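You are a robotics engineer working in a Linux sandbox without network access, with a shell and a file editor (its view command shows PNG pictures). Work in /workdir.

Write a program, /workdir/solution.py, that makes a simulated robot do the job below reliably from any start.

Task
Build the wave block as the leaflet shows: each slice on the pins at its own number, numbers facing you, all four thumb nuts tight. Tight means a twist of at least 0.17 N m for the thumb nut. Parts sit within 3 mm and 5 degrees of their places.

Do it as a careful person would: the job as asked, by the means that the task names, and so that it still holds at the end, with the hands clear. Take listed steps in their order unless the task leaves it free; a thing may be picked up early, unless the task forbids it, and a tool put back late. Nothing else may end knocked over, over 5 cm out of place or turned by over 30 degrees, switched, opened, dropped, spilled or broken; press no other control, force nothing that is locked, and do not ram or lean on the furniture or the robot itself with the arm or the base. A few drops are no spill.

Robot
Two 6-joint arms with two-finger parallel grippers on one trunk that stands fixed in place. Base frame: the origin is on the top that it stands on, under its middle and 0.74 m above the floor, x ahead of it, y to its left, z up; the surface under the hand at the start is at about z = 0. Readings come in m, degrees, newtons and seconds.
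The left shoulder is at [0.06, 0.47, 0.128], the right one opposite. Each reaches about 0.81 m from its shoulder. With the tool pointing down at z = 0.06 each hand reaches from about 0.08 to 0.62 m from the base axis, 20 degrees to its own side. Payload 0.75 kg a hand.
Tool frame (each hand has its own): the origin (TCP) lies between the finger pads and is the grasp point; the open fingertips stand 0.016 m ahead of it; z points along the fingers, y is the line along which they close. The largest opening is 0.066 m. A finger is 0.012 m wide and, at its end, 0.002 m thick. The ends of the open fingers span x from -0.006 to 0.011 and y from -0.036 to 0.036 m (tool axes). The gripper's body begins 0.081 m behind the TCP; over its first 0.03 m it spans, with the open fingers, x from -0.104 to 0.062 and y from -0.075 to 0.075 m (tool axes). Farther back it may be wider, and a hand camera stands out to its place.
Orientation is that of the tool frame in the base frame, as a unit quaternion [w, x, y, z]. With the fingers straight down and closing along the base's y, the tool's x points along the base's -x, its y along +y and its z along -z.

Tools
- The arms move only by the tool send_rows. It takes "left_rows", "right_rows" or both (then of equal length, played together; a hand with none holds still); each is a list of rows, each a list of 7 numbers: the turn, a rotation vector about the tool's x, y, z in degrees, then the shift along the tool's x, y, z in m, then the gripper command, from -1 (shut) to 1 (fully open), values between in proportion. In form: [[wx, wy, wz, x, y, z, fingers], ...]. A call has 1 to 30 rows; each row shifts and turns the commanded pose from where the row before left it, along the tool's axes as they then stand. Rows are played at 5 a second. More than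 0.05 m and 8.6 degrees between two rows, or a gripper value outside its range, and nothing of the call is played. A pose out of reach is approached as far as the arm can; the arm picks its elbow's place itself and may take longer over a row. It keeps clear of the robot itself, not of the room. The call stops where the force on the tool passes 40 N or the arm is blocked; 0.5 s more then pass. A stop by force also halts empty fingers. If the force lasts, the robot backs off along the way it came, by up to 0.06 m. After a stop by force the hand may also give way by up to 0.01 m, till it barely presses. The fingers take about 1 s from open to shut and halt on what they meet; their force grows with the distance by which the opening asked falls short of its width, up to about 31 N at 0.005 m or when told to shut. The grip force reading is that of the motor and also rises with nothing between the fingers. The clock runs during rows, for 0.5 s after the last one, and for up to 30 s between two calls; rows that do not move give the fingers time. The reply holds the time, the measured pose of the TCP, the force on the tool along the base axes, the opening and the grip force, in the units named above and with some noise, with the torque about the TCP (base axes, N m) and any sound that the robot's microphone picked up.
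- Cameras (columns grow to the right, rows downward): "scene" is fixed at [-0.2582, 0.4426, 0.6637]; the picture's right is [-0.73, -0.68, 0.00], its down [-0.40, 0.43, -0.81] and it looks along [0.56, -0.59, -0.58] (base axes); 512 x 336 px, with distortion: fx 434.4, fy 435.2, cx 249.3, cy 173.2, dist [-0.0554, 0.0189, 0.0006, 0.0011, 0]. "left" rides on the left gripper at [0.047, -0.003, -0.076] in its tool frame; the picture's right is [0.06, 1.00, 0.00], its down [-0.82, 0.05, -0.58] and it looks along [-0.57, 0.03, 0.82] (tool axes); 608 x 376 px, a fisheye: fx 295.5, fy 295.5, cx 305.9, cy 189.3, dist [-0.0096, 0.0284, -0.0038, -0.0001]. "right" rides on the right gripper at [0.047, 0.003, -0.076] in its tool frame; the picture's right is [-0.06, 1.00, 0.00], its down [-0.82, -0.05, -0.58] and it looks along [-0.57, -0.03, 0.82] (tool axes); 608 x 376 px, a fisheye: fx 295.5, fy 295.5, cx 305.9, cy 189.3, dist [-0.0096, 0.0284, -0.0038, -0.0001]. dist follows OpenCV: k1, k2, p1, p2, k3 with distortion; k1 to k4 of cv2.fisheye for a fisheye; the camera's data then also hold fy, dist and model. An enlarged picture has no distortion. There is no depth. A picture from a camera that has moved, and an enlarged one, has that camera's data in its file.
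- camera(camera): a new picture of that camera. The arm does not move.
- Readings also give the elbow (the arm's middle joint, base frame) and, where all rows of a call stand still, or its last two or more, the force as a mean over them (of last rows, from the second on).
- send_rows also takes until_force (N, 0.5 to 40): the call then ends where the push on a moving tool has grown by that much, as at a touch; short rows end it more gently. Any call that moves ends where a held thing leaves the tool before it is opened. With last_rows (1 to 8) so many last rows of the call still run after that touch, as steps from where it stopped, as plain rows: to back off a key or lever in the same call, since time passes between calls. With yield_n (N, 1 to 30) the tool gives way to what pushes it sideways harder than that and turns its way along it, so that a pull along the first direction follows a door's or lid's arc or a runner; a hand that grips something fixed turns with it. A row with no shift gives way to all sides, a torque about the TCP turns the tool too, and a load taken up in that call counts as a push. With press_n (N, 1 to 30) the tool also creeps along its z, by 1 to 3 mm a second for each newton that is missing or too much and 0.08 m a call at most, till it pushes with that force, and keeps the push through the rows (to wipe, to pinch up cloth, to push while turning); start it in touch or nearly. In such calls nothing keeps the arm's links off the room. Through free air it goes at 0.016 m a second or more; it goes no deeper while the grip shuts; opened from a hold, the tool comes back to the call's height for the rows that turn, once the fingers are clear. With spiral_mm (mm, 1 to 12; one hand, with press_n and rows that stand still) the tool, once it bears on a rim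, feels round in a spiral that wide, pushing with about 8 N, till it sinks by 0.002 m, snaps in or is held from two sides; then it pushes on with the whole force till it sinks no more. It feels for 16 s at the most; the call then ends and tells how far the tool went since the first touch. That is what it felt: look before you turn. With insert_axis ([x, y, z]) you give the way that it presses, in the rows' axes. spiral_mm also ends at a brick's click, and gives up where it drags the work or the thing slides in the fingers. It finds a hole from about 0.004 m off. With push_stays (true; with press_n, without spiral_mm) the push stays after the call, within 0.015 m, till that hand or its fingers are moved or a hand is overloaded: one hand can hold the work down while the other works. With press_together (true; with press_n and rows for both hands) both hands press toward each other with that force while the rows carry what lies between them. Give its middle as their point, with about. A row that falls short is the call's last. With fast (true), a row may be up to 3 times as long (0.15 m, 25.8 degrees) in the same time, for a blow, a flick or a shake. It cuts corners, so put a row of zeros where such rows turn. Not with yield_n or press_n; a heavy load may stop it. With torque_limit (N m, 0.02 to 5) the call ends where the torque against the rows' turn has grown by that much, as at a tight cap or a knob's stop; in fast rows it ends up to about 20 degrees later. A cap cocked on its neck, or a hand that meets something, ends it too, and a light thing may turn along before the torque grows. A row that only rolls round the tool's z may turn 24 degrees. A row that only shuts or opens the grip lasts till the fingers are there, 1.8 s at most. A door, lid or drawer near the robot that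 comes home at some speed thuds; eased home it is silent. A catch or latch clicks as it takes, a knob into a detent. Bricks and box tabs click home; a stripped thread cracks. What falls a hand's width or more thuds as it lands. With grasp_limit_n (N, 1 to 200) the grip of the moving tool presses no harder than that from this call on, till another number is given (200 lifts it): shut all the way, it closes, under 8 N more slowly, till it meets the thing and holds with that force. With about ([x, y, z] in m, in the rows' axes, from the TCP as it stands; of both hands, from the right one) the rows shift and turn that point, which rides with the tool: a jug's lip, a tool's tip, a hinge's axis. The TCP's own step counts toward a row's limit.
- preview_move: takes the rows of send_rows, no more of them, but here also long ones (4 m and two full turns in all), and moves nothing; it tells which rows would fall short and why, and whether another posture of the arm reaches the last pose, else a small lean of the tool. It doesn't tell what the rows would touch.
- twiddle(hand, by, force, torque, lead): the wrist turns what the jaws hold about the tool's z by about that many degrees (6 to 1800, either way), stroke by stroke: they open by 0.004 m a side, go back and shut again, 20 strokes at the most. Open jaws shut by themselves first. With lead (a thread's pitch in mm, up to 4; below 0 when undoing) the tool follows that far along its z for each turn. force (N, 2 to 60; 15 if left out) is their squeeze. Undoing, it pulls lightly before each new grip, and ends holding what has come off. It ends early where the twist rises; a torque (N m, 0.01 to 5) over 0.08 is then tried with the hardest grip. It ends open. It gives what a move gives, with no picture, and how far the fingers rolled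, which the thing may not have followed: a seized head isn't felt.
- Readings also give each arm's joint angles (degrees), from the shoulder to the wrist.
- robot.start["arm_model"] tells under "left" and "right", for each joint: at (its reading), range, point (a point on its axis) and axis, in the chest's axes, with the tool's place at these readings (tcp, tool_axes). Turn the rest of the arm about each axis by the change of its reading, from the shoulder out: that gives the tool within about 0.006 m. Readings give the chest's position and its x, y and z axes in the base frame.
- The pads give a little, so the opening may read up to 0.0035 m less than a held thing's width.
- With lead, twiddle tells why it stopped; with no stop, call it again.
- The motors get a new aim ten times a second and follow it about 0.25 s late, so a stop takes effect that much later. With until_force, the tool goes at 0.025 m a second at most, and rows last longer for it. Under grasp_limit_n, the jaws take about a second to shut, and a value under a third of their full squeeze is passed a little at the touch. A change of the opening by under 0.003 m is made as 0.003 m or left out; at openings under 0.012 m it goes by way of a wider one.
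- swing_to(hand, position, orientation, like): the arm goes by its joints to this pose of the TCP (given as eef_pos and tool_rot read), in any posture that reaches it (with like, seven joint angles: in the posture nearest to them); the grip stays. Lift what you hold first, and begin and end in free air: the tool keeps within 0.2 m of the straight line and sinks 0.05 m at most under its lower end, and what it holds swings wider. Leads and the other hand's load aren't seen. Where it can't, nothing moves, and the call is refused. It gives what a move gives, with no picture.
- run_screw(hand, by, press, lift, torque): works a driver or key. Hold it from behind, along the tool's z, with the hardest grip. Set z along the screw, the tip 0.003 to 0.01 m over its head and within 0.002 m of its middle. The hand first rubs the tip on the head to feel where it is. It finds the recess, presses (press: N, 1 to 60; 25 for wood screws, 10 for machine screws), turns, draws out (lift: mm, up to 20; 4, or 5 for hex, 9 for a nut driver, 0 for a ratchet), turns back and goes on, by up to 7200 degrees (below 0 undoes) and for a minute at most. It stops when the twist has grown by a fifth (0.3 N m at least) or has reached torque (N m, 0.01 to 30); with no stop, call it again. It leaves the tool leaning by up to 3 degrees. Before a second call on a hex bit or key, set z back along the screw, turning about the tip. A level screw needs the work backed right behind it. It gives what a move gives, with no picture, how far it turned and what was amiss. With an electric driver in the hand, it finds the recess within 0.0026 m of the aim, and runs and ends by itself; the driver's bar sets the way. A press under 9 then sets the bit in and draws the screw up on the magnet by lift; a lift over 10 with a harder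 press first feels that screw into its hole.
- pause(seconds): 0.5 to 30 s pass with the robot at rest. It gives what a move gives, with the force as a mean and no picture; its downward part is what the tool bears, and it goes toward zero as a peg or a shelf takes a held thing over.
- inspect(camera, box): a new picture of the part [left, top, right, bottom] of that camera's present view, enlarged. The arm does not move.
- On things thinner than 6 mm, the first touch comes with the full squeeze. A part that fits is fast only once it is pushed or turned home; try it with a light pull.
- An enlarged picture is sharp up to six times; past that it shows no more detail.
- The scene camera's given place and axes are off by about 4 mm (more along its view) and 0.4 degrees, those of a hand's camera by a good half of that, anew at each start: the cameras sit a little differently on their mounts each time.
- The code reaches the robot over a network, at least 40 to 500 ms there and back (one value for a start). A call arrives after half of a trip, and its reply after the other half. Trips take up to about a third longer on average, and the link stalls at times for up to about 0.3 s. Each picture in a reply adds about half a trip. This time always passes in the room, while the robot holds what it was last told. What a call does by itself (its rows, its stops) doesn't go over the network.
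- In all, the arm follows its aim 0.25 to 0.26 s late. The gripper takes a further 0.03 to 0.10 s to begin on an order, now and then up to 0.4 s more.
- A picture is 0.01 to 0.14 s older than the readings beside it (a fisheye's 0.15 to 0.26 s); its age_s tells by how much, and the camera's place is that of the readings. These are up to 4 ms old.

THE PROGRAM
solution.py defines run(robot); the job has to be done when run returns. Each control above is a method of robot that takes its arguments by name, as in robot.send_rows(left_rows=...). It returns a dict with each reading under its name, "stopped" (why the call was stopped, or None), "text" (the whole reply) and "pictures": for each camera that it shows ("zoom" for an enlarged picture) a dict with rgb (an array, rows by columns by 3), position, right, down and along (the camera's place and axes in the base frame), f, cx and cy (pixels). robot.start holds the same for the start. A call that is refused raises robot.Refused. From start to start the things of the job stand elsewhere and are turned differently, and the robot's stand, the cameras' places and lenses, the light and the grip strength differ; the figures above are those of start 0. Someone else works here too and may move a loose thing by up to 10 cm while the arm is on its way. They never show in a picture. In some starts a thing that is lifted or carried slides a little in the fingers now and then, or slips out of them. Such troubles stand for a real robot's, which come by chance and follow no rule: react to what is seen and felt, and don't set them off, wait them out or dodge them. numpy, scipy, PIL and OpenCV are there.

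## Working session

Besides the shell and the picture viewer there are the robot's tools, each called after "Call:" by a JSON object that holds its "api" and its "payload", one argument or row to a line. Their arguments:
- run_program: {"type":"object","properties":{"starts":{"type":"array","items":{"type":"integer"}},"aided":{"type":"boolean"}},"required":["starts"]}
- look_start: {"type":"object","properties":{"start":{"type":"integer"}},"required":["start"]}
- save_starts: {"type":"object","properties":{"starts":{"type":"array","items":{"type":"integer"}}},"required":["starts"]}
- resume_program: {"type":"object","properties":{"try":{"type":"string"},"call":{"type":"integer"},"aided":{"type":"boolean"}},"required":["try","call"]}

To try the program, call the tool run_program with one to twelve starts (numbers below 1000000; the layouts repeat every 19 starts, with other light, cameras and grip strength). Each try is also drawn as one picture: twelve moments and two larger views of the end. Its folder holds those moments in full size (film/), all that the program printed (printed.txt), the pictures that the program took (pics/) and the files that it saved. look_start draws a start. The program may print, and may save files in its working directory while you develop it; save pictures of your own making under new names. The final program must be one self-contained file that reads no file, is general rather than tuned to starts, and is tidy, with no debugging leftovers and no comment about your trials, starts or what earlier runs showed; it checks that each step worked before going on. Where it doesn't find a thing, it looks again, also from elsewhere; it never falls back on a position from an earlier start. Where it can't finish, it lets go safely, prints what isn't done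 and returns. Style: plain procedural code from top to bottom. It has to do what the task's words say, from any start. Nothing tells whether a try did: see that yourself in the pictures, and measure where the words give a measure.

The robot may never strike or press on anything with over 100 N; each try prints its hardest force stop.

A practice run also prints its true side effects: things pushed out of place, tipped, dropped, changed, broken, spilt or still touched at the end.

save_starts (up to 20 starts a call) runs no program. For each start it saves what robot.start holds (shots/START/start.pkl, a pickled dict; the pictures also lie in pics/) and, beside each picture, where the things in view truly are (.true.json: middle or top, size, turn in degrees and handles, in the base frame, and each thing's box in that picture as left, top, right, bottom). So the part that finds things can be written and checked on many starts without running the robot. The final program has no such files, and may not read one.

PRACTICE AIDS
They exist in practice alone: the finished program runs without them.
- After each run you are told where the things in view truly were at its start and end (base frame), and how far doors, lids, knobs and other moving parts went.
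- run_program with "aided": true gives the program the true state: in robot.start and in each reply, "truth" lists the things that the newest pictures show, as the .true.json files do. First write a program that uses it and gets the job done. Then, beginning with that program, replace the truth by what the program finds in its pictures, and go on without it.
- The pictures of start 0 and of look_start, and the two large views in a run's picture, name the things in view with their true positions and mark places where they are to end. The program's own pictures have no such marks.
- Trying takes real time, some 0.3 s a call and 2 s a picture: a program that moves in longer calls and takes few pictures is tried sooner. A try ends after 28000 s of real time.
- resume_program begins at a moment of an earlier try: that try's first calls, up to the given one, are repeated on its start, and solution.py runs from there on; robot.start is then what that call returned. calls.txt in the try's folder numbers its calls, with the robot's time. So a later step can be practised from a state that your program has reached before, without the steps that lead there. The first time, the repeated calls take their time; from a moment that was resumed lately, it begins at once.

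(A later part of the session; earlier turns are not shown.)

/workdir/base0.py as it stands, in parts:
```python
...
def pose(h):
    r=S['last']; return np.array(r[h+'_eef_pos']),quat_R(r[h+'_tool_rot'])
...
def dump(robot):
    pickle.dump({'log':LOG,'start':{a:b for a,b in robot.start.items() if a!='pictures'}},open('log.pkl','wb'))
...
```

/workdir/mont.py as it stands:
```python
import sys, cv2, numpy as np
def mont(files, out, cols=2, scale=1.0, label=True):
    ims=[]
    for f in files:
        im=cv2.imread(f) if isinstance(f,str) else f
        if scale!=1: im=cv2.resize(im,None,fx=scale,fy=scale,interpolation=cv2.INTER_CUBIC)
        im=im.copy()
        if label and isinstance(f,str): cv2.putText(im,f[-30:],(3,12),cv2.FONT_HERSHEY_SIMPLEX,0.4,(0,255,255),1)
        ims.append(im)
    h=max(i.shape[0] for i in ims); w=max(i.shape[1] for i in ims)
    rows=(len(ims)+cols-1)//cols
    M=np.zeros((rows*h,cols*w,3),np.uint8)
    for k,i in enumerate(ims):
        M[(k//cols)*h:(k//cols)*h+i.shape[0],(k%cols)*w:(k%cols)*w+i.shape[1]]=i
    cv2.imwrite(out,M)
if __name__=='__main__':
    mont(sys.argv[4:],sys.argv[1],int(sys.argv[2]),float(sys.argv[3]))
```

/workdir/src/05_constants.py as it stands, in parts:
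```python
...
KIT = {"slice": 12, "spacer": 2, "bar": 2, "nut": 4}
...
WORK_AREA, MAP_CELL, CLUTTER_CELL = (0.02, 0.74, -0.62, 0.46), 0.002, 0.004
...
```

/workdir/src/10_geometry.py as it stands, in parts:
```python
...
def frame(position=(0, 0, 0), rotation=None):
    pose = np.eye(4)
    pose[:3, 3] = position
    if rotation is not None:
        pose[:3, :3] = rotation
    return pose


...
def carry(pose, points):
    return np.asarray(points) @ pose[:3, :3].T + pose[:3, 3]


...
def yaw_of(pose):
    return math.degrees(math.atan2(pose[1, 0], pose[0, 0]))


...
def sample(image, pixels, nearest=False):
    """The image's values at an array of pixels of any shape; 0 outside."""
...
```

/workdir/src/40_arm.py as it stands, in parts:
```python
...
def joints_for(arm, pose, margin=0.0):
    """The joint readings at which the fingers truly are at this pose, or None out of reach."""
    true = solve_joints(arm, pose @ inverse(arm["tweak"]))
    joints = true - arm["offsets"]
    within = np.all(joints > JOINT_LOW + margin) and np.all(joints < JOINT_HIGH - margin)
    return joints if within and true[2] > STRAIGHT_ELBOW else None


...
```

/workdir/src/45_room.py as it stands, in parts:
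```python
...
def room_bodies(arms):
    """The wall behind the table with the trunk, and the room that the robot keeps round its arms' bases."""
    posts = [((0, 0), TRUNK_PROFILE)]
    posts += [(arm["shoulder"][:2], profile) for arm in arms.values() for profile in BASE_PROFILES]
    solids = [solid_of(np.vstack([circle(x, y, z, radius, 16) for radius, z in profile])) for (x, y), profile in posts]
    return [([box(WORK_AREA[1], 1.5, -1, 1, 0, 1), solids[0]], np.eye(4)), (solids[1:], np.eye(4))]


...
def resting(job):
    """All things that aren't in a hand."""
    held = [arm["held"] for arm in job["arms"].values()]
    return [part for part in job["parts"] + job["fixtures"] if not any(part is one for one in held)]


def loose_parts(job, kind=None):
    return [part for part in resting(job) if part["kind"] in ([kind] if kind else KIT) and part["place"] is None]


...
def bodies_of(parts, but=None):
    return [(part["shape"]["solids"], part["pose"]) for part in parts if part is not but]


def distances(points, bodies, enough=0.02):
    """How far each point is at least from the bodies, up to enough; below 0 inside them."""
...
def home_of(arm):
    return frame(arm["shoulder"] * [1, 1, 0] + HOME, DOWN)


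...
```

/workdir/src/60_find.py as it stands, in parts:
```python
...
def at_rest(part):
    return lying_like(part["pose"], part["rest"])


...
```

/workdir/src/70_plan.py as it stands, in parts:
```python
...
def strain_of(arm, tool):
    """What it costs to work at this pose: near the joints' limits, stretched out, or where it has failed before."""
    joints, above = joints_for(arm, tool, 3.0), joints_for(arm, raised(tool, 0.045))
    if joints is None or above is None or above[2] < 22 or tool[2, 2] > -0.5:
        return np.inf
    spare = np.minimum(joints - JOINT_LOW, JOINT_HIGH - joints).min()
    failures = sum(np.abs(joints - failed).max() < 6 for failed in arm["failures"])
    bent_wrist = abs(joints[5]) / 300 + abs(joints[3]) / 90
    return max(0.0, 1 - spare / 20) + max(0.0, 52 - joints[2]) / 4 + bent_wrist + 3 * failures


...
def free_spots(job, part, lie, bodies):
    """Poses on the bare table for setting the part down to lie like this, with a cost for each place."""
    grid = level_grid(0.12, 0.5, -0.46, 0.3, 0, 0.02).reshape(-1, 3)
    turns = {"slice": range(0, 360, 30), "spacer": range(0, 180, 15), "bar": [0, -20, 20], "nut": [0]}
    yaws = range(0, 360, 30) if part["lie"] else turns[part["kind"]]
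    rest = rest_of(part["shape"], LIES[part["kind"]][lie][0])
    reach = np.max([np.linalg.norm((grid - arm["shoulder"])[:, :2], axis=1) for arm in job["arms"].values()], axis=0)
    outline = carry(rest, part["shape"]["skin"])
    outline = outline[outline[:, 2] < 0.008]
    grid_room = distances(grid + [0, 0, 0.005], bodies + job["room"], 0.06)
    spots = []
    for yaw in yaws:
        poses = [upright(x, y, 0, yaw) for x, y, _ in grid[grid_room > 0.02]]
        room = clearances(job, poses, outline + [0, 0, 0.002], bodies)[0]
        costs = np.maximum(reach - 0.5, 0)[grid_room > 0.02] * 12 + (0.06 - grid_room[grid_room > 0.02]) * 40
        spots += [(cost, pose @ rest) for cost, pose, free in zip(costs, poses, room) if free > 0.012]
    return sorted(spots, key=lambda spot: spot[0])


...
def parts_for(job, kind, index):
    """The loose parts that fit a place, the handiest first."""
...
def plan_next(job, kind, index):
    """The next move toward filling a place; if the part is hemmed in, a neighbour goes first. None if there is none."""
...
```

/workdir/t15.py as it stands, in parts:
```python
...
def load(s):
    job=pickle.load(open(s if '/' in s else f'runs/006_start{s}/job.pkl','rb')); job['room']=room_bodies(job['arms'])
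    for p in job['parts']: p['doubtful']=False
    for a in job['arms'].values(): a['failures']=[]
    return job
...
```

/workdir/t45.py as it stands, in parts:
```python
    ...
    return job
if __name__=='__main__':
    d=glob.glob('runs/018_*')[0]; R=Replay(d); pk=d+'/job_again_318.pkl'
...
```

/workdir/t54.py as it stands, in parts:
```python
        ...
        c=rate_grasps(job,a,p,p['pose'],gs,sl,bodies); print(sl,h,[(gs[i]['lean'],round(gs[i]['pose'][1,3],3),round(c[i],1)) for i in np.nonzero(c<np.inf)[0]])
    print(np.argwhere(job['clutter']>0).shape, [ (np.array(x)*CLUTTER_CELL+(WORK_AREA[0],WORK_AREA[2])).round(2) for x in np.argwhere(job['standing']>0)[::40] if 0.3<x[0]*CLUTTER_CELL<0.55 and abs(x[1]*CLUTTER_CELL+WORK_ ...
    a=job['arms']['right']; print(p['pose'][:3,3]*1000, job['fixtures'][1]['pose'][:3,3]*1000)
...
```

```bash
cd /workdir && cat > mc.py <<'E'
# Monte Carlo: move the next part by 5-10 cm and see whether the planner gets it home.  args: kind shard nshards samples
exec(open('dev.py').read())
import copy,os
def note(*a): pass
kind,shard,ns,samples=sys.argv[1],int(sys.argv[2]),int(sys.argv[3]),int(sys.argv[4])
runs={}
for d in sorted(glob.glob('runs/02[124]_*')):
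    if glob.glob(d+'/job_nut2_*'): runs[int(d.split('start')[1])%19]=d
def before(kind,i):
    order=[(k,j) for k,c in KIT.items() for j in range(c)]; n=order.index((kind,i))
    return 'survey' if n==0 else '%s%d'%order[n-1]
def simulate(job,kind,i,log):
    for it in range(8):
        pl=plan_next(job,kind,i)
        if pl is None: return False
        p=pl['part']; log.append('%s:%s'%(p['kind'],pl['way']))
        p['pose']=pl['goal']
        if pl['way']=='seat': return True
    return False
if __name__=='__main__':
  n=bad=0
  for lay in sorted(runs)[shard::ns]:
    for i in range(KIT[kind]):
        base=pickle.load(open(glob.glob('%s/job_%s_*'%(runs[lay],before(kind,i)))[0],'rb')); base['room']=room_bodies(base['arms'])
        for a in base['arms'].values(): a['failures']=[]; a['held']=None; a['pose']=home_of(a); a['joints']=joints_for(a,a['pose'])
        for p in loose_parts(base): p['pose']=at_rest(p)
        rng=np.random.default_rng(lay*100+i)
        for s in range(samples):
            job=copy.deepcopy(base); ps=parts_for(job,kind,i)
            if not ps: continue
            p=ps[0]
            for t in range(200):
                a=rng.uniform(0,2*np.pi); r=rng.uniform(0.05,0.1); pose=frame((r*np.cos(a),r*np.sin(a),0))@p['pose']
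                pts=carry(pose,p['shape']['skin']); pts=pts[pts[:,2]<0.02]
                if distances(pts,bodies_of(resting(job),p),0.05).min()<0.010: continue
                if pts[:,0].min()<0.005 or pts[:,0].max()>0.70 or pts[:,1].min()<-0.6: continue
                if np.linalg.norm(pts[:,:2],axis=1).min()<0.065 or min(np.linalg.norm(pts[:,:2]-a_['shoulder'][:2],axis=1).min() for a_ in job['arms'].values())<0.1: continue
                if (sample(job['standing'],(pts[:,1::-1]-(WORK_AREA[2],WORK_AREA[0]))/CLUTTER_CELL,True)>0).any(): continue
                break
            else: continue
            p['pose']=pose; start=copy.deepcopy(job); log=[]; t0=time.time(); ok=simulate(job,kind,i,log); n+=1
            if not ok:
                bad+=1; g=sorted((round(distances(pts,bodies_of([o]),0.2).min()*1000),o['kind']) for o in resting(start) if not np.array_equal(o['pose'],pose))[:2]
                os.makedirs('mc',exist_ok=True); f='mc/%s_%d_%d_%d.pkl'%(kind,lay,i,s); pickle.dump((start,kind,i),open(f,'wb'))
                print(f,pose[:2,3].round(3).tolist(),round(yaw_of(pose)),g,log,round(time.time()-t0,1),flush=True)
  print(kind,'bad',bad,'of',n)
E
export OMP_NUM_THREADS=1; (timeout 560 python3 mc.py spacer 0 1 8 > mc_spacer.txt 2>&1 &) ; timeout 560 python3 mc.py bar 0 1 5 > mc_bar.txt 2>&1; sleep 5; cat mc_spacer.txt mc_bar.txt
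```

```text
mc/spacer_0_1_7.pkl [0.423, -0.241] 173 [(11, 'leaflet'), (37, 'bar')] ['bar:table', 'bar:table', 'bar:table', 'bar:table', 'bar:table', 'bar:table', 'bar:table', 'bar:table'] 25.2
mc/spacer_1_1_6.pkl [0.496, -0.132] 8 [(16, 'leaflet'), (71, 'bar')] [] 0.2
mc/spacer_2_1_1.pkl [0.482, -0.188] -1 [(18, 'leaflet'), (39, 'bar')] ['bar:table'] 3.6
mc/spacer_2_1_3.pkl [0.483, -0.181] -1 [(17, 'leaflet'), (41, 'bar')] ['bar:table'] 3.6
mc/spacer_4_1_2.pkl [0.456, -0.159] 1 [(12, 'bar'), (48, 'leaflet')] [] 0.3
mc/spacer_4_1_6.pkl [0.491, -0.2] 1 [(18, 'leaflet'), (47, 'bar')] ['bar:table'] 3.2
mc/spacer_4_1_7.pkl [0.495, -0.196] 1 [(14, 'leaflet'), (51, 'bar')] ['bar:table'] 3.3
mc/spacer_10_1_0.pkl [0.493, -0.204] 0 [(20, 'leaflet'), (64, 'bar')] [] 0.2
mc/spacer_10_1_1.pkl [0.491, -0.241] 0 [(22, 'leaflet'), (64, 'bar')] [] 0.2
mc/spacer_10_1_7.pkl [0.503, -0.221] 0 [(11, 'leaflet'), (75, 'bar')] [] 0.2
mc/spacer_11_1_1.pkl [0.475, -0.342] 0 [(16, 'leaflet'), (29, 'bar')] ['bar:table'] 3.0
mc/spacer_11_1_4.pkl [0.473, -0.331] 0 [(19, 'leaflet'), (27, 'bar')] ['bar:table'] 3.3
mc/spacer_11_1_7.pkl [0.485, -0.203] 0 [(16, 'leaflet'), (52, 'bar')] ['bar:table'] 3.3
spacer bad 13 of 304
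mc/bar_0_1_0.pkl [0.423, -0.074] 0 [(14, 'leaflet'), (142, 'plate')] [] 0.2
mc/bar_4_1_1.pkl [0.494, -0.196] 179 [(14, 'leaflet'), (160, 'plate')] [] 0.1
mc/bar_5_1_0.pkl [0.506, -0.238] 2 [(12, 'leaflet'), (169, 'plate')] [] 0.1
```

```bash
cd /workdir; ls; wc -l src/*.py; cat src/00_head.py src/05_constants.py
```

```text
an1.py
an2.py
an3.py
base0.py
build.py
cal1.pkl
cal1.py
cal2.py
cal3.pkl
cal3.py
cal4.py
cal5.py
dev.py
dev0.py
devlog.py
digits.pkl
e1.py
e2.py
e3.py
e4.py
e5.py
ev.sh
geo1.py
geo2.pkl
geo2.py
geo3.py
geo4.py
geo5.py
geo6.py
geo7.py
mc
mc.py
mc_bar.txt
mc_spacer.txt
mont.py
o1.txt
o2.txt
pics
probeB.pkl
runs
shots
solution.py
src
src_old1
src_old2
src_old3
src_old4
src_old5
st1.py
start0
sub.py
t1.py
t10.py
t11.py
t12.py
t13.py
t14.py
t15.py
t16.py
t17.py
t18.py
t19.py
t2.py
t20.py
t21.py
t22.py
t23.py
t24.py
t25.py
t26.py
t27.py
t28.py
t29.py
t3.py
t30.py
t31.py
t32.py
t33.py
t34.py
t35.py
t36.py
t37.py
t38.py
t39.py
t4.py
t40.py
t41.py
t42.py
t43.py
t44.py
t45.py
t46.py
t47.py
t48.py
t49.py
t5.py
t50.py
t51.py
t52.py
t53.py
t54.py
t55.py
t6.py
t7.py
t8.py
t9.py
unused.py
v
x1.py
x10.py
x11.py
x2.py
x3.py
x4.py
x5.py
x6.py
x7.py
x8.py
x9.py
     8 src/00_head.py
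   108 src/05_constants.py
   115 src/10_geometry.py
   220 src/20_shapes.py
    92 src/30_fit.py
   198 src/40_arm.py
   245 src/45_room.py
   139 src/50_camera.py
   295 src/60_find.py
   319 src/70_plan.py
   287 src/75_handle.py
   127 src/80_nuts.py
   105 src/85_recover.py
   161 src/89_job.py
  2419 total
import math

import cv2
import numpy as np
from scipy.optimize import least_squares, linear_sum_assignment
from scipy.spatial import ConvexHull
from scipy.spatial.transform import Rotation

# The kit (m).
WAVE = np.array([64.3, 72.8, 77.0, 75.8, 70.5, 63.2, 56.9, 54.8, 58.1, 66.0, 76.1, 85.3, 90.6]) / 1000
SLICE_HALF_THICKNESS, SLICE_HALF_FOOT, SLICE_HALF_BODY = 0.009, 0.039, 0.022
FOOT_HEIGHT = 0.0147
SLICE_HOLE_RADIUS, STUD_HOLE_RADIUS = 0.0034, 0.0036
SPACER_HALF_WIDTH, SPACER_HALF_LENGTH = 0.0109, 0.0409
BAR_HALF_WIDTH, BAR_HALF_LENGTH = 0.007, 0.163
NUT_HEIGHT, NUT_RADIUS, NUT_FACE_RADIUS, NUT_HOLE_RADIUS = 0.016, 0.012, 0.011, 0.0033
NUT_COLLAR, NUT_COLLAR_RADIUS = 0.006, 0.0075
PLATE_HEIGHT, PLATE_HALF_LENGTH, PLATE_FRONT, PLATE_BACK = 0.0138, 0.1836, -0.0619, 0.0487
STRIP_HALF_LENGTH, STRIP_FRONT, STRIP_BACK = 0.120, -0.059, -0.043
PIN_PITCH, ROW_HALF_SPACING, STUD_X = 0.019, 0.0305, 0.150
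PIN_HEIGHT, STUD_HEIGHT = 0.0119, 0.038
PIN_PROFILE = [(0.00295, 0.0), (0.00295, 0.0102), (0.00175, PIN_HEIGHT)]
STUD_PROFILE = [(0.003, 0.0), (0.003, 0.037), (0.002, STUD_HEIGHT)]
LEAFLET_HALF_WIDTH, LEAFLET_TOP, LEAFLET_DEPTH = 0.211, (0.125, 0.272), 0.16
KIT = {"slice": 12, "spacer": 2, "bar": 2, "nut": 4}

# How high over its seat each kind of part meets its pins or studs (m).
ENTRY = {"slice": PIN_HEIGHT, "spacer": STUD_HEIGHT, "bar": STUD_HEIGHT - FOOT_HEIGHT,
         "nut": STUD_HEIGHT - 2 * FOOT_HEIGHT}

# The ways in which a part may lie, each a quarter turn from the one before: the axis of its own that points up,
# and the point at which the pads take it for that turn, with its width there (m).
UPRIGHT = ((0, 0, 1), None, None)
LIES = {"slice": [UPRIGHT, ((1, 0, 0), (0.002, 0, 0.036), 2 * SLICE_HALF_BODY)],
        "spacer": [UPRIGHT, ((0, 1, 0), (0, 0.022, 0.0105), 2 * SPACER_HALF_WIDTH),
                   ((1, 0, 0), (0.001, 0.022, FOOT_HEIGHT / 2), FOOT_HEIGHT)],
        "bar": [UPRIGHT],
        "nut": [UPRIGHT, ((1, 0, 0), (0, 0, 0.0105), 2 * NUT_RADIUS), ((0, 0, -1), (0, 0, 0.0055), 2 * NUT_RADIUS)]}

# The printed figures as strokes (mm), and how warm the white, grey and blue slices look beside the table.
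FIGURES = {
    "0": [[(0, 5.5), (2.3, 4), (3.1, 0), (2.3, -4), (0, -5.5), (-2.3, -4), (-3.1, 0), (-2.3, 4), (0, 5.5)]],
    "1": [[(-3, 3.3), (0.3, 5.4), (0.3, -5.4)], [(-3.1, -5.4), (3.4, -5.4)]],
    "2": [[(-3, 3), (-2, 5), (0, 5.5), (2.2, 4.8), (3, 3), (2, 0.6), (-1.5, -2.4), (-3.2, -5.4), (3.5, -5.4)]],
    "3": [[(-3, 3.4), (-1.8, 5.1), (0, 5.5), (2.3, 4.7), (2.8, 2.8), (1.6, 0.7), (-0.7, 0.1), (1.6, -0.3),
           (3.2, -2.6), (2.3, -4.8), (0, -5.5), (-2.2, -4.8), (-3.3, -3)]],
    "4": [[(2, -5.6), (2, 5.4), (1, 5.4), (-3.8, -2.6), (4, -2.6)]],
    "5": [[(3, 5.4), (-2.5, 5.4), (-2.9, 0), (0, 1.2), (2.4, 0.3), (3.3, -2), (2.3, -4.7), (0, -5.5),
           (-2.2, -4.8), (-3.2, -3.2)]],
    "6": [[(2.8, 4), (1.5, 5.3), (0, 5.5), (-2.2, 4), (-3.1, 0), (-2.3, -4.2), (0, -5.5), (2.3, -4.6), (3.2, -2),
           (2.3, 0.4), (0.2, 1.2), (-2.8, -0.5)]],
    "7": [[(-3.4, 5.4), (3.2, 5.4), (0.2, 0), (-1, -5.6)]],
    "8": [[(0, 0.3), (-2.3, 1.3), (-2.8, 3.2), (-1.8, 5.1), (1.8, 5.1), (2.8, 3.2), (2.3, 1.3), (0, 0.3), (-2.6, -0.8),
           (-3.2, -2.8), (-2, -5.1), (2, -5.1), (3.2, -2.8), (2.6, -0.8), (0, 0.3)]],
    "9": [[(-2.8, -4), (-1.5, -5.3), (0, -5.5), (2.2, -4), (3.1, 0), (2.3, 4.2), (0, 5.5), (-2.3, 4.6), (-3.2, 2),
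           (-2.3, -0.4), (-0.2, -1.2), (2.8, 0.5)]],
}
SLICE_WARMTH = {1: 0.33, 2: 0.09, 0: -0.28}

# The hand (m, tool frame; a finger's y counts outward from its pad).
HANDS = ("left", "right")
FULL_GAP = 0.066
FINGER_EDGES = np.array([[8.35, 0.47, 18.46], [-1.6, 0.09, 17.5], [16.2, 18.0, -21.2], [-20.5, 5.3, -34.2]]) / 1000
FINGER_SECTIONS = np.array([[-2.5, 9, 0, 2.5, 18], [-10, 13, 1.8, 11, -2], [-17, 18, 3.7, 18.5, -21],
                            [-27, 31, 6.5, 26, -46], [-27, 31, 7.5, 26, -56], [-22, 24, 8, 26, -68]]) / 1000
HAND_BOXES = np.array([[-22, 24, -75, 75, -94, -68], [20, 62, -16, 16, -98, -72],
                       [-104, -25, -26, 26, -138, -90], [-32, 32, -32, 32, -230, -90]]) / 1000
PAD = np.array([0.003, 0.0, 0.012])
CAMERA_PLACE = np.array([0.047, 0.0, -0.076])

# The arm (m and degrees), with the joints of both arms counted the same way round.
UPPER_ARM, FOREARM, WRIST_TO_TCP, STRAIGHT_ELBOW = np.array([0.05955, 0.0, 0.3]), 0.3, 0.2, 12.0
JOINT_LOW = np.array([-120.0, -95.0, 16.0, -95.0, 14.0, -170.0])
JOINT_HIGH = np.array([120.0, 66.0, 166.0, 95.0, 122.0, 170.0])
JOINT_FRICTION = np.array([0.16, 0.4, 0.4, 0.16, 0.17, 0.16])
FRICTION_PER_LEVER, SAG_PER_LEVER = np.array([0, 1.9, 0, 0, 0, 0]), np.array([0, 3.9, 1.0, 0, 0, 0])
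TRUNK_PROFILE = [(0.062, 0.0), (0.062, 0.8)]
BASE_PROFILES = [(0.095, 0.0), (0.117, 0.045), (0.117, 0.092)], [(0.074, 0.0), (0.074, 0.18)]
ROW_SHIFT, ROW_TURN, ROWS_PER_CALL = 0.048, 8.4, 30
DOWN = np.diag([-1.0, 1.0, -1.0])

# The top on which the work lies (m).
WORK_AREA, MAP_CELL, CLUTTER_CELL = (0.02, 0.74, -0.62, 0.46), 0.002, 0.004
HOME, TRAVEL_ROOM, TRAVEL_HEIGHT = np.array([0.26, 0.0, 0.27]), 0.016, 0.105

# How far a hand may draw back along its fingers before it rises (m).
BACKS = (0.0, 0.03, 0.06)

# Points of the table that each hand looks at first (m), with the camera's yaw and lean (degrees).
SURVEY = {
    "right": [(0.27, -0.17, 0, 10), (0.23, -0.1, 20, 0), (0.3, -0.04, 90, 0), (0.28, -0.16, 90, 15),
              (0.3, -0.28, 100, 10), (0.17, -0.25, 75, 10), (0.4, -0.15, 0, 5), (0.52, -0.13, 10, -20),
              (0.55, -0.42, 0, -15), (0.44, -0.45, 0, 5), (0.33, -0.44, 0, 10), (0.25, -0.47, 0, 22),
              (0.35, -0.53, -90, 5), (0.35, -0.41, -90, 10), (0.33, -0.27, -80, 25)],
    "left": [(0.28, -0.09, -35, -12), (0.22, 0.02, -5, 5), (0.28, -0.13, -90, -20), (0.29, 0.0, -90, 0),
             (0.15, 0.08, -60, 10), (0.33, 0.1, -100, 10), (0.38, 0.22, -90, 10), (0.3, 0.16, 0, 12),
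             (0.42, 0.12, 0, 5), (0.54, 0.15, 0, -18), (0.38, 0.34, -20, 10), (0.36, 0.1, 60, 25)],
}

# How far each finger stands off a part before it is taken and after it is seated (m), and what a regrasp costs.
PICK_SLACK, TIGHT_SLACK, SEAT_SLACK, REGRASP_COST = 0.007, 0.004, 0.003, 3.0

# The share of a thing's edges that a picture has to show for it to count as seen, and under which it is gone.
SEEN, GONE = 0.42, 0.25

# Turning a nut: the TCP's height over the bar and the fingers' opening (m), and the strokes to choose from (degrees).
NUT_TOOL_HEIGHT, NUT_GAP, STROKES = 0.023, 0.031, (135, 90, 45)

# For the last, hard twist the nut's axis lies this far along the tool's x, in the middle of the pads (m).
NUT_ON_PADS = 0.0025

# A nut that comes to a stop before it has been turned this far (degrees) hasn't run down its thread.
LEAST_TURN = 1080

# Twists as they are read, with the wrist's friction (N m): a nut that has come down, is tight, and needs no more.
SNUG, TIGHT, FIRM = 0.14, 0.21, 0.30
```

```bash
cd /workdir; cat src/70_plan.py
```

```text
# ---------------------------------------------------------------- choosing grasps

def new_grasp(point, yaw, lean, width, cost, seats):
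    """The pads meet the part at this point of its frame; seats tells if it can be put in place like that."""
    pose = frame(point, pointing(yaw, lean)) @ frame(-PAD)
    return {"pose": pose, "width": width, "lean": lean, "cost": cost, "seats": seats}


def low_grip(lean):
    """The height at which the pads take a low part, so that the fingertips just stay off what it lies on."""
    return 0.002 + 0.006 * (math.cos(math.radians(lean)) + abs(math.sin(math.radians(lean))))


def tipping_grasps(part):
    """Grasps on a fallen part; those that lean far enough the right way can give it its next quarter turn."""
    (next_up, _, _), (up, point, width) = LIES[part["kind"]][part["lie"] - 1:part["lie"] + 1]
    axes, grasps = np.array([next_up, np.cross(up, next_up), up], float).T, []
    for yaw in range(0, 360, 30 if up[2] else 180):
        for lean in (0, -12, 12, -25, 25, -37, 37, -45, 45, -53, 53):
            tips = lean * {0: 1, 180: -1}.get(yaw, 0) > 30
            grasp = new_grasp((0, 0, 0), yaw, lean, width, abs(lean) / 100, tips)
            grasps.append(dict(grasp, pose=frame(point, axes) @ grasp["pose"]))
    return grasps


def grasps_of(part):
    grasps, leans = [], (0, -12, 12, -25, 25, -40, 40, -52, 52)
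    if part["lie"]:
        grasps = tipping_grasps(part)
    elif part["kind"] == "slice":
        low = WAVE[part["number"] - 1:part["number"] + 1].min() if part["number"] else WAVE.min()
        for lean in leans:
            for height in (0.032, 0.044):
                cost, seats = abs(lean + 12) / 25 + (height - 0.032) * 30, -25 <= lean <= 0
                grasps += [new_grasp((0, 0, height), yaw, lean, 2 * SLICE_HALF_BODY, cost, seats and yaw == 180)
                           for yaw in (0, 180)]
            grasps += [new_grasp((0, 0, low - 0.016), yaw, lean, 2 * SLICE_HALF_THICKNESS, 1 + abs(lean) / 25, False)
                       for yaw in (90, 270)]
    elif part["kind"] == "spacer":
        grasps = [new_grasp((0, side * y, low_grip(lean)), 180 - side * 90, lean, 2 * SPACER_HALF_WIDTH,
                            abs(lean) / 25 + abs(y - 0.01) * 30, True)
                  for side in (-1, 1) for lean in (*leans, -32, 32) for y in (0, -0.03, 0.024, 0.033)]
    elif part["kind"] == "bar":
        grasps = [new_grasp((0, y, low_grip(lean)), yaw, lean, 2 * BAR_HALF_WIDTH, abs(lean) / 25 + abs(y) * 60, False)
                  for yaw in (90, 270) for lean in leans for y in (0, -0.02, 0.02)]
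    else:
        for yaw in range(0, 360, 15):
            grasps.append(new_grasp(pointing(yaw) @ PAD * [1, 1, 0] + [0, 0, 0.009], yaw, 0, 2 * NUT_RADIUS, 0.0, True))
            grasps += [new_grasp((0, 0, low_grip(lean)), yaw, lean, 2 * NUT_RADIUS, abs(lean) / 25, False)
                       for lean in leans[1:]]
    return grasps


def opening_for(grasp, slack):
    return min(grasp["width"] + 2 * slack, FULL_GAP)


def strain_of(arm, tool):
    """What it costs to work at this pose: near the joints' limits, stretched out, or where it has failed before."""
    joints, above = joints_for(arm, tool, 3.0), joints_for(arm, raised(tool, 0.045))
    if joints is None or above is None or above[2] < 22 or tool[2, 2] > -0.5:
        return np.inf
    spare = np.minimum(joints - JOINT_LOW, JOINT_HIGH - joints).min()
    failures = sum(np.abs(joints - failed).max() < 6 for failed in arm["failures"])
    bent_wrist = abs(joints[5]) / 300 + abs(joints[3]) / 90
    return max(0.0, 1 - spare / 20) + max(0.0, 52 - joints[2]) / 4 + bent_wrist + 3 * failures


def rate_grasps(job, arm, part, pose, grasps, slack, bodies, least=0.0025):
    """The cost of each grasp on the part at this pose, with the fingers open by slack; inf where it won't do."""
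    tools, own = [pose @ grasp["pose"] for grasp in grasps], [(part["shape"]["solids"], pose)]
    costs = np.array([grasp["cost"] + strain_of(arm, tool) for grasp, tool in zip(grasps, tools)])
    for gap in {opening_for(grasp, slack) for grasp in grasps}:
        chosen = [index for index in np.nonzero(costs < np.inf)[0] if opening_for(grasps[index], slack) == gap]
        if chosen:
            poses, skin = [tools[index] for index in chosen], hand_skin(job, gap)
            room, low = clearances(job, poses, skin, bodies)
            fits = (room > least) & (low > 0.0015) & (distances(carried(poses, skin), own).min(1) > 0.6 * slack)
            fits &= distances(carried(poses, job["palm skin"]), job["room"][:1], 0.03).min(1) > TRAVEL_ROOM + 0.008
            costs[chosen] += np.where(fits, 5 * np.clip(1 - room / 0.012, 0, 1) ** 2, np.inf)
    return costs


def free_spots(job, part, lie, bodies):
    """Poses on the bare table for setting the part down to lie like this, with a cost for each place."""
    grid = level_grid(0.12, 0.5, -0.46, 0.3, 0, 0.02).reshape(-1, 3)
    turns = {"slice": range(0, 360, 30), "spacer": range(0, 180, 15), "bar": [0, -20, 20], "nut": [0]}
    yaws = range(0, 360, 30) if part["lie"] else turns[part["kind"]]
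    rest = rest_of(part["shape"], LIES[part["kind"]][lie][0])
    reach = np.max([np.linalg.norm((grid - arm["shoulder"])[:, :2], axis=1) for arm in job["arms"].values()], axis=0)
    outline = carry(rest, part["shape"]["skin"])
    outline = outline[outline[:, 2] < 0.008]
    grid_room = distances(grid + [0, 0, 0.005], bodies + job["room"], 0.06)
    spots = []
    for yaw in yaws:
        poses = [upright(x, y, 0, yaw) for x, y, _ in grid[grid_room > 0.02]]
        room = clearances(job, poses, outline + [0, 0, 0.002], bodies)[0]
        costs = np.maximum(reach - 0.5, 0)[grid_room > 0.02] * 12 + (0.06 - grid_room[grid_room > 0.02]) * 40
        spots += [(cost, pose @ rest) for cost, pose, free in zip(costs, poses, room) if free > 0.012]
    return sorted(spots, key=lambda spot: spot[0])


def poses_between(start, end, pace):
    shift, angle = apart(start, end)
    count = int(max(shift / pace, angle / 3.0)) + 1
    return [blend(start, end, (index + 1) / count) for index in range(count)]


def over_seat(job, part, goal):
    """The pose from which a part is lowered onto its goal: over its pins or studs, and a little off the slices."""
    aside = {"slice": (0.007, 0, 0), "bar": (0, math.copysign(0.006, carry(inverse(job["plate"]), goal[:3, 3])[1]), 0)}
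    return frame(job["plate"][:3, :3] @ aside.get(part["kind"], (0, 0, 0))) @ raised(goal, ENTRY[part["kind"]] + 0.013)


def bar_way(job, part, start, end, bodies):
    """A bar's poses up, across and down to the end, high enough to clear everything; or None."""
    stations = [levelled(start)] + poses_between(levelled(start), levelled(end), 0.02)
    heights, needs = np.arange(0.035, 0.2, 0.015), []
    for index, station in enumerate(stations):
        room = clearances(job, [raised(station, height) for height in heights], part["shape"]["skin"], bodies)[0]
        if room[-1] < TRAVEL_ROOM:
            return None
        gone = min(index, len(stations) - 1 - index) * 0.02
        needs.append(max([min(0.035 + gone, TRAVEL_HEIGHT), *(heights[room < TRAVEL_ROOM] + 0.015)]))
    needs = np.array([start[2, 3]] + needs + [end[2, 3]])
    needs = np.max([needs[:-2], needs[1:-1], needs[2:]], axis=0)
    needs = np.minimum(np.maximum.accumulate(needs), np.maximum.accumulate(needs[::-1])[::-1])
    corners = [start] + [raised(station, need) for station, need in zip(stations, needs)]
    way = [pose for first, second in zip(corners, corners[1:]) for pose in poses_between(first, second, 0.021)]
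    return way + way[-1:] + poses_between(way[-1], end, 0.012)


def left_end_first(pose):
    return pose if pose[1, 1] > 0 else pose @ upright(0, 0, 0, 180)


def rate_pair(job, part, pose, goal, slack, bodies):
    """The cost of taking a bar from this pose to its goal by both ends, and each hand's grasp for it."""
    pose, total, chosen, way = left_end_first(pose), 0.0, {}, None
    for hand, side in zip(HANDS, (1, -1)):
        arm = job["arms"][hand]
        grasps = [new_grasp((0, side * (STUD_X + 0.002), low_grip(lean)), 180 + side * 90, lean, 2 * BAR_HALF_WIDTH,
                            abs(lean + 5) / 25, True) for lean in (12, 0, -12, -25, -40)]
        costs = rate_grasps(job, arm, part, pose, grasps, slack, bodies)
        if costs.min() < np.inf:
            costs += rate_grasps(job, arm, part, goal, grasps, SEAT_SLACK, bodies)
            way = way or bar_way(job, part, pose, over_seat(job, part, goal), bodies)
        for index in np.nonzero(costs < np.inf)[0]:
            tools = [step @ grasps[index]["pose"] for step in way or ()]
            path = [joints_for(arm, tool, 2.0) for tool in tools]
            if (not way or any(joints is None or joints[2] < 27 for joints in path)
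                    or clearances(job, tools, hand_skin(job, 2 * BAR_HALF_WIDTH), bodies)[0].min() < 0.003):
                costs[index] = np.inf
        total, chosen[hand] = total + costs.min(), grasps[costs.argmin()]
        if total == np.inf:
            break
    return total, chosen


def plan_strokes(job, arm, seat, bodies):
    """The longest stroke that the open fingers have room for round a nut's seat: its cost, first pose and angle."""
    bearing = math.degrees(math.atan2(*(seat[:2, 3] - arm["shoulder"][:2])[::-1]))
    tools = [frame(seat[:3, 3] + [0, 0, NUT_TOOL_HEIGHT], pointing(bearing - angle)) for angle in range(-150, 151, 5)]
    room = clearances(job, tools, hand_skin(job, NUT_GAP), bodies)[0]
    sideways = clearances(job, [raised(tool, 0.005) for tool in tools], hand_skin(job, NUT_GAP), bodies)[0]
    for least in (0.003, 0.001):
        for stroke in STROKES:
            count = stroke // 5 + 3
            starts = [first for first in range(len(tools) - count) if room[first:first + count].min() > least]
            if starts:
                first = max(starts, key=lambda at: sideways[at:at + count].min() - 1e-5 * abs(at + count / 2 - 30))
                return strain_of(arm, tools[first + count // 2]) + 45 / stroke, tools[first], stroke
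    return np.inf, None, 0


def rate_seats(job, arm, part, goal, grasps, bodies):
    """The cost of each grasp for putting the part in its place with one hand."""
    costs, seating = np.full(len(grasps), np.inf), [index for index, grasp in enumerate(grasps) if grasp["seats"]]
    if part["kind"] == "nut" and not part["lie"]:
        costs[seating] = plan_strokes(job, arm, goal, bodies)[0]
    elif seating:
        costs[seating] = rate_grasps(job, arm, part, goal, [grasps[index] for index in seating], SEAT_SLACK, bodies)
    return costs


def plan_move(job, part, goals, slack, direct=True):
    """How to get the part to one of its goals: the hands' grasps, and the goal or a spot on the way; or None."""
    part["pose"] = at_rest(part)
    arms, grasps, bodies = job["arms"], grasps_of(part), bodies_of(resting(job), part)
    picks, seats, plans, way = {}, {}, [(np.inf, {})], "tip" if part["lie"] else "seat"
    if part["lie"]:
        goals = [spot for _, spot in free_spots(job, part, part["lie"] - 1, bodies)[:48]]
    for hand, arm in arms.items():
        picks[hand] = rate_grasps(job, arm, part, part["pose"], grasps, slack, bodies)
        costs = np.array([rate_seats(job, arm, part, goal, grasps, bodies) for goal in goals])
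        seats[hand], total = costs.min(0), picks[hand] + costs
        row, index = np.unravel_index(total.argmin(), total.shape)
        plans.append((total[row, index], {"grasps": {hand: grasps[index]}, "goal": goals[row], "way": way}))
    least = min(costs.min() for costs in seats.values())
    if part["kind"] == "bar":
        part["pose"], least = left_end_first(part["pose"]), 2.0
        cost, pair = rate_pair(job, part, part["pose"], goals[0], slack, bodies)
        plans.append((cost, {"grasps": pair, "goal": goals[0], "way": "seat"}))
    plans = plans if direct else plans[:1]
    if min(costs.min() for costs in picks.values()) + min(least, 50.0) + REGRASP_COST < min(plan[0] for plan in plans):
        plans += plans_by_table(job, part, goals[0], grasps, bodies, picks, seats)
    cost, plan = min(plans, key=lambda plan: plan[0])
    note('plan', name_of(part), part['pose'][:2,3], 'cost', float(cost), *([plan['way'], plan['goal'][:2,3], [(h, g['lean'], round(g['width']*1000)) for h,g in plan['grasps'].items()]] if plan else []))
    return dict(plan, part=part, slack=slack) if cost < np.inf else None


def cheapest_grasp(job, part, spot, grasps, bodies, costs):
    """The best of the grasps that have a finite cost for a hand so far, when used at the spot too."""
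    best = np.inf, None
    for hand, own in costs.items():
        chosen = [index for index in np.argsort(own)[:14] if own[index] < np.inf]
        if chosen:
            total = own[chosen] + rate_grasps(job, job["arms"][hand], part, spot, [grasps[index] for index in chosen],
                                              PICK_SLACK, bodies, 0.005)
            if total.min() < best[0]:
                best = total.min(), {hand: grasps[chosen[total.argmin()]]}
    return best


def plans_by_table(job, part, goal, grasps, bodies, picks, seats):
    """Ways that set the part down first: where it can be taken for seating, or at least taken anew."""
    plans, complete = [], 0
    for spot_cost, spot in free_spots(job, part, part["lie"], bodies)[:500]:
        if complete >= 25:
            break
        if apart(spot, part["pose"])[0] < 0.015 and apart(spot, part["pose"])[1] < 20:
            continue
        if part["kind"] == "bar":
            second = rate_pair(job, part, spot, goal, PICK_SLACK, bodies)[0]
        else:
            second = cheapest_grasp(job, part, spot, grasps, bodies, seats)[0]
        if second == np.inf and len(plans) >= 25:
            continue
        first, chosen = cheapest_grasp(job, part, spot, grasps, bodies, picks)
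        if first < np.inf:
            complete += second < np.inf
            plans.append((REGRASP_COST + spot_cost + first + min(second, 50.0),
                          {"grasps": chosen, "goal": spot, "way": "table"}))
    return plans


def plan_slide(job, part, slack):
    """A grasp anywhere on a bar that lies too close to things, and a freer pose to slide it to; or None."""
    bodies, pose = bodies_of(resting(job), part), part["pose"]
    grasps = [new_grasp((0, y, low_grip(lean)), yaw, lean, 2 * BAR_HALF_WIDTH, abs(lean) / 25 + abs(y) * 5, False)
              for yaw in (90, 270) for lean in (0, -12, 12, -25, 25) for y in np.linspace(-0.156, 0.156, 13)]
    picks = {hand: rate_grasps(job, arm, part, pose, grasps, slack, bodies) for hand, arm in job["arms"].items()}
    outline = part["shape"]["skin"][part["shape"]["skin"][:, 2] > 0.008]
    plans = [(np.inf, None)]
    for across in (-0.03, -0.015, 0.015, 0.03):
        for along in (0.0, -0.04, 0.04):
            way = poses_between(pose, pose @ frame((across, along, 0)), 0.005)
            room = clearances(job, [pose] + way, outline, bodies)[0]
            if room.min() > min(room[0], 0.004) - 0.001 and room[-1] > room[0] + 0.004:
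                cost, chosen = cheapest_grasp(job, part, way[-1], grasps, bodies, picks)
                plans.append((cost + 300 * (0.02 - room[-1]) + 10 * abs(along),
                              {"part": part, "grasps": chosen, "goal": way[-1], "way": "slide", "slack": slack}))
    cost, plan = min(plans, key=lambda plan: plan[0])
    note('slide', cost, plan and [(plan['goal']-pose)[:2,3], [(h, g['lean'], g['pose'][1,3]) for h,g in plan['grasps'].items()]])
    return plan if cost < np.inf else None


def seat_of(kind, index):
    """Where a part belongs, in the plate's frame; index counts the places of its kind."""
    if kind == "slice":
        return frame((pin_x(index + 1), 0, PLATE_HEIGHT))
    if kind == "spacer":
        return frame(((-STUD_X, STUD_X)[index], 0, PLATE_HEIGHT))
    if kind == "bar":
        return upright(0, (-ROW_HALF_SPACING, ROW_HALF_SPACING)[index], PLATE_HEIGHT + FOOT_HEIGHT, 90)
    x, y = ((-1, -1), (1, 1), (-1, 1), (1, -1))[index]
    return frame((x * STUD_X, y * ROW_HALF_SPACING, PLATE_HEIGHT + 2 * FOOT_HEIGHT))


def goals_of(job, kind, index):
    """The poses in the room at which a part sits on its place."""
    yaws = [0, 180] if kind == "spacer" else [0]
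    return [job["plate"] @ seat_of(kind, index) @ upright(0, 0, 0, yaw) for yaw in yaws]


def parts_for(job, kind, index):
    """The loose parts that fit a place, the handiest first."""
    parts = loose_parts(job, kind)
    if kind == "slice" or not parts:
        return [part for part in parts if part["number"] == index + 1] or [part for part in parts if part["lie"]]
    seats = [goals_of(job, kind, later)[0][:2, 3] for later in range(index, KIT[kind])][:len(parts)]
    squares = [[np.sum((part["pose"][:2, 3] - seat) ** 2) for part in parts] for seat in seats]
    first = linear_sum_assignment(squares)[1][0]
    return parts[first:] + parts[:first]


def plan_next(job, kind, index):
    """The next move toward filling a place; if the part is hemmed in, a neighbour goes first. None if there is none."""
    parts, goals = parts_for(job, kind, index), goals_of(job, kind, index)
    for slack in (PICK_SLACK, TIGHT_SLACK):
        for part in parts:
            plan = plan_move(job, part, goals, slack)
            if plan:
                return plan
    for part in parts:
        plan = plan_slide(job, part, TIGHT_SLACK) if kind == "bar" else None
        if plan:
            return plan
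        outline = carry(part["pose"], part["shape"]["skin"])
        gaps = [(distances(outline, bodies_of([other]), 0.08).min(), other)
                for other in loose_parts(job) if other is not part]
        for gap, other in sorted(gaps, key=lambda near: near[0]):
            later = goals_of(job, other["kind"], (other["number"] or KIT[other["kind"]]) - 1)
            plan = plan_move(job, other, later, TIGHT_SLACK, direct=False) if gap < 0.06 else None
            if plan:
                return plan
    return None
```

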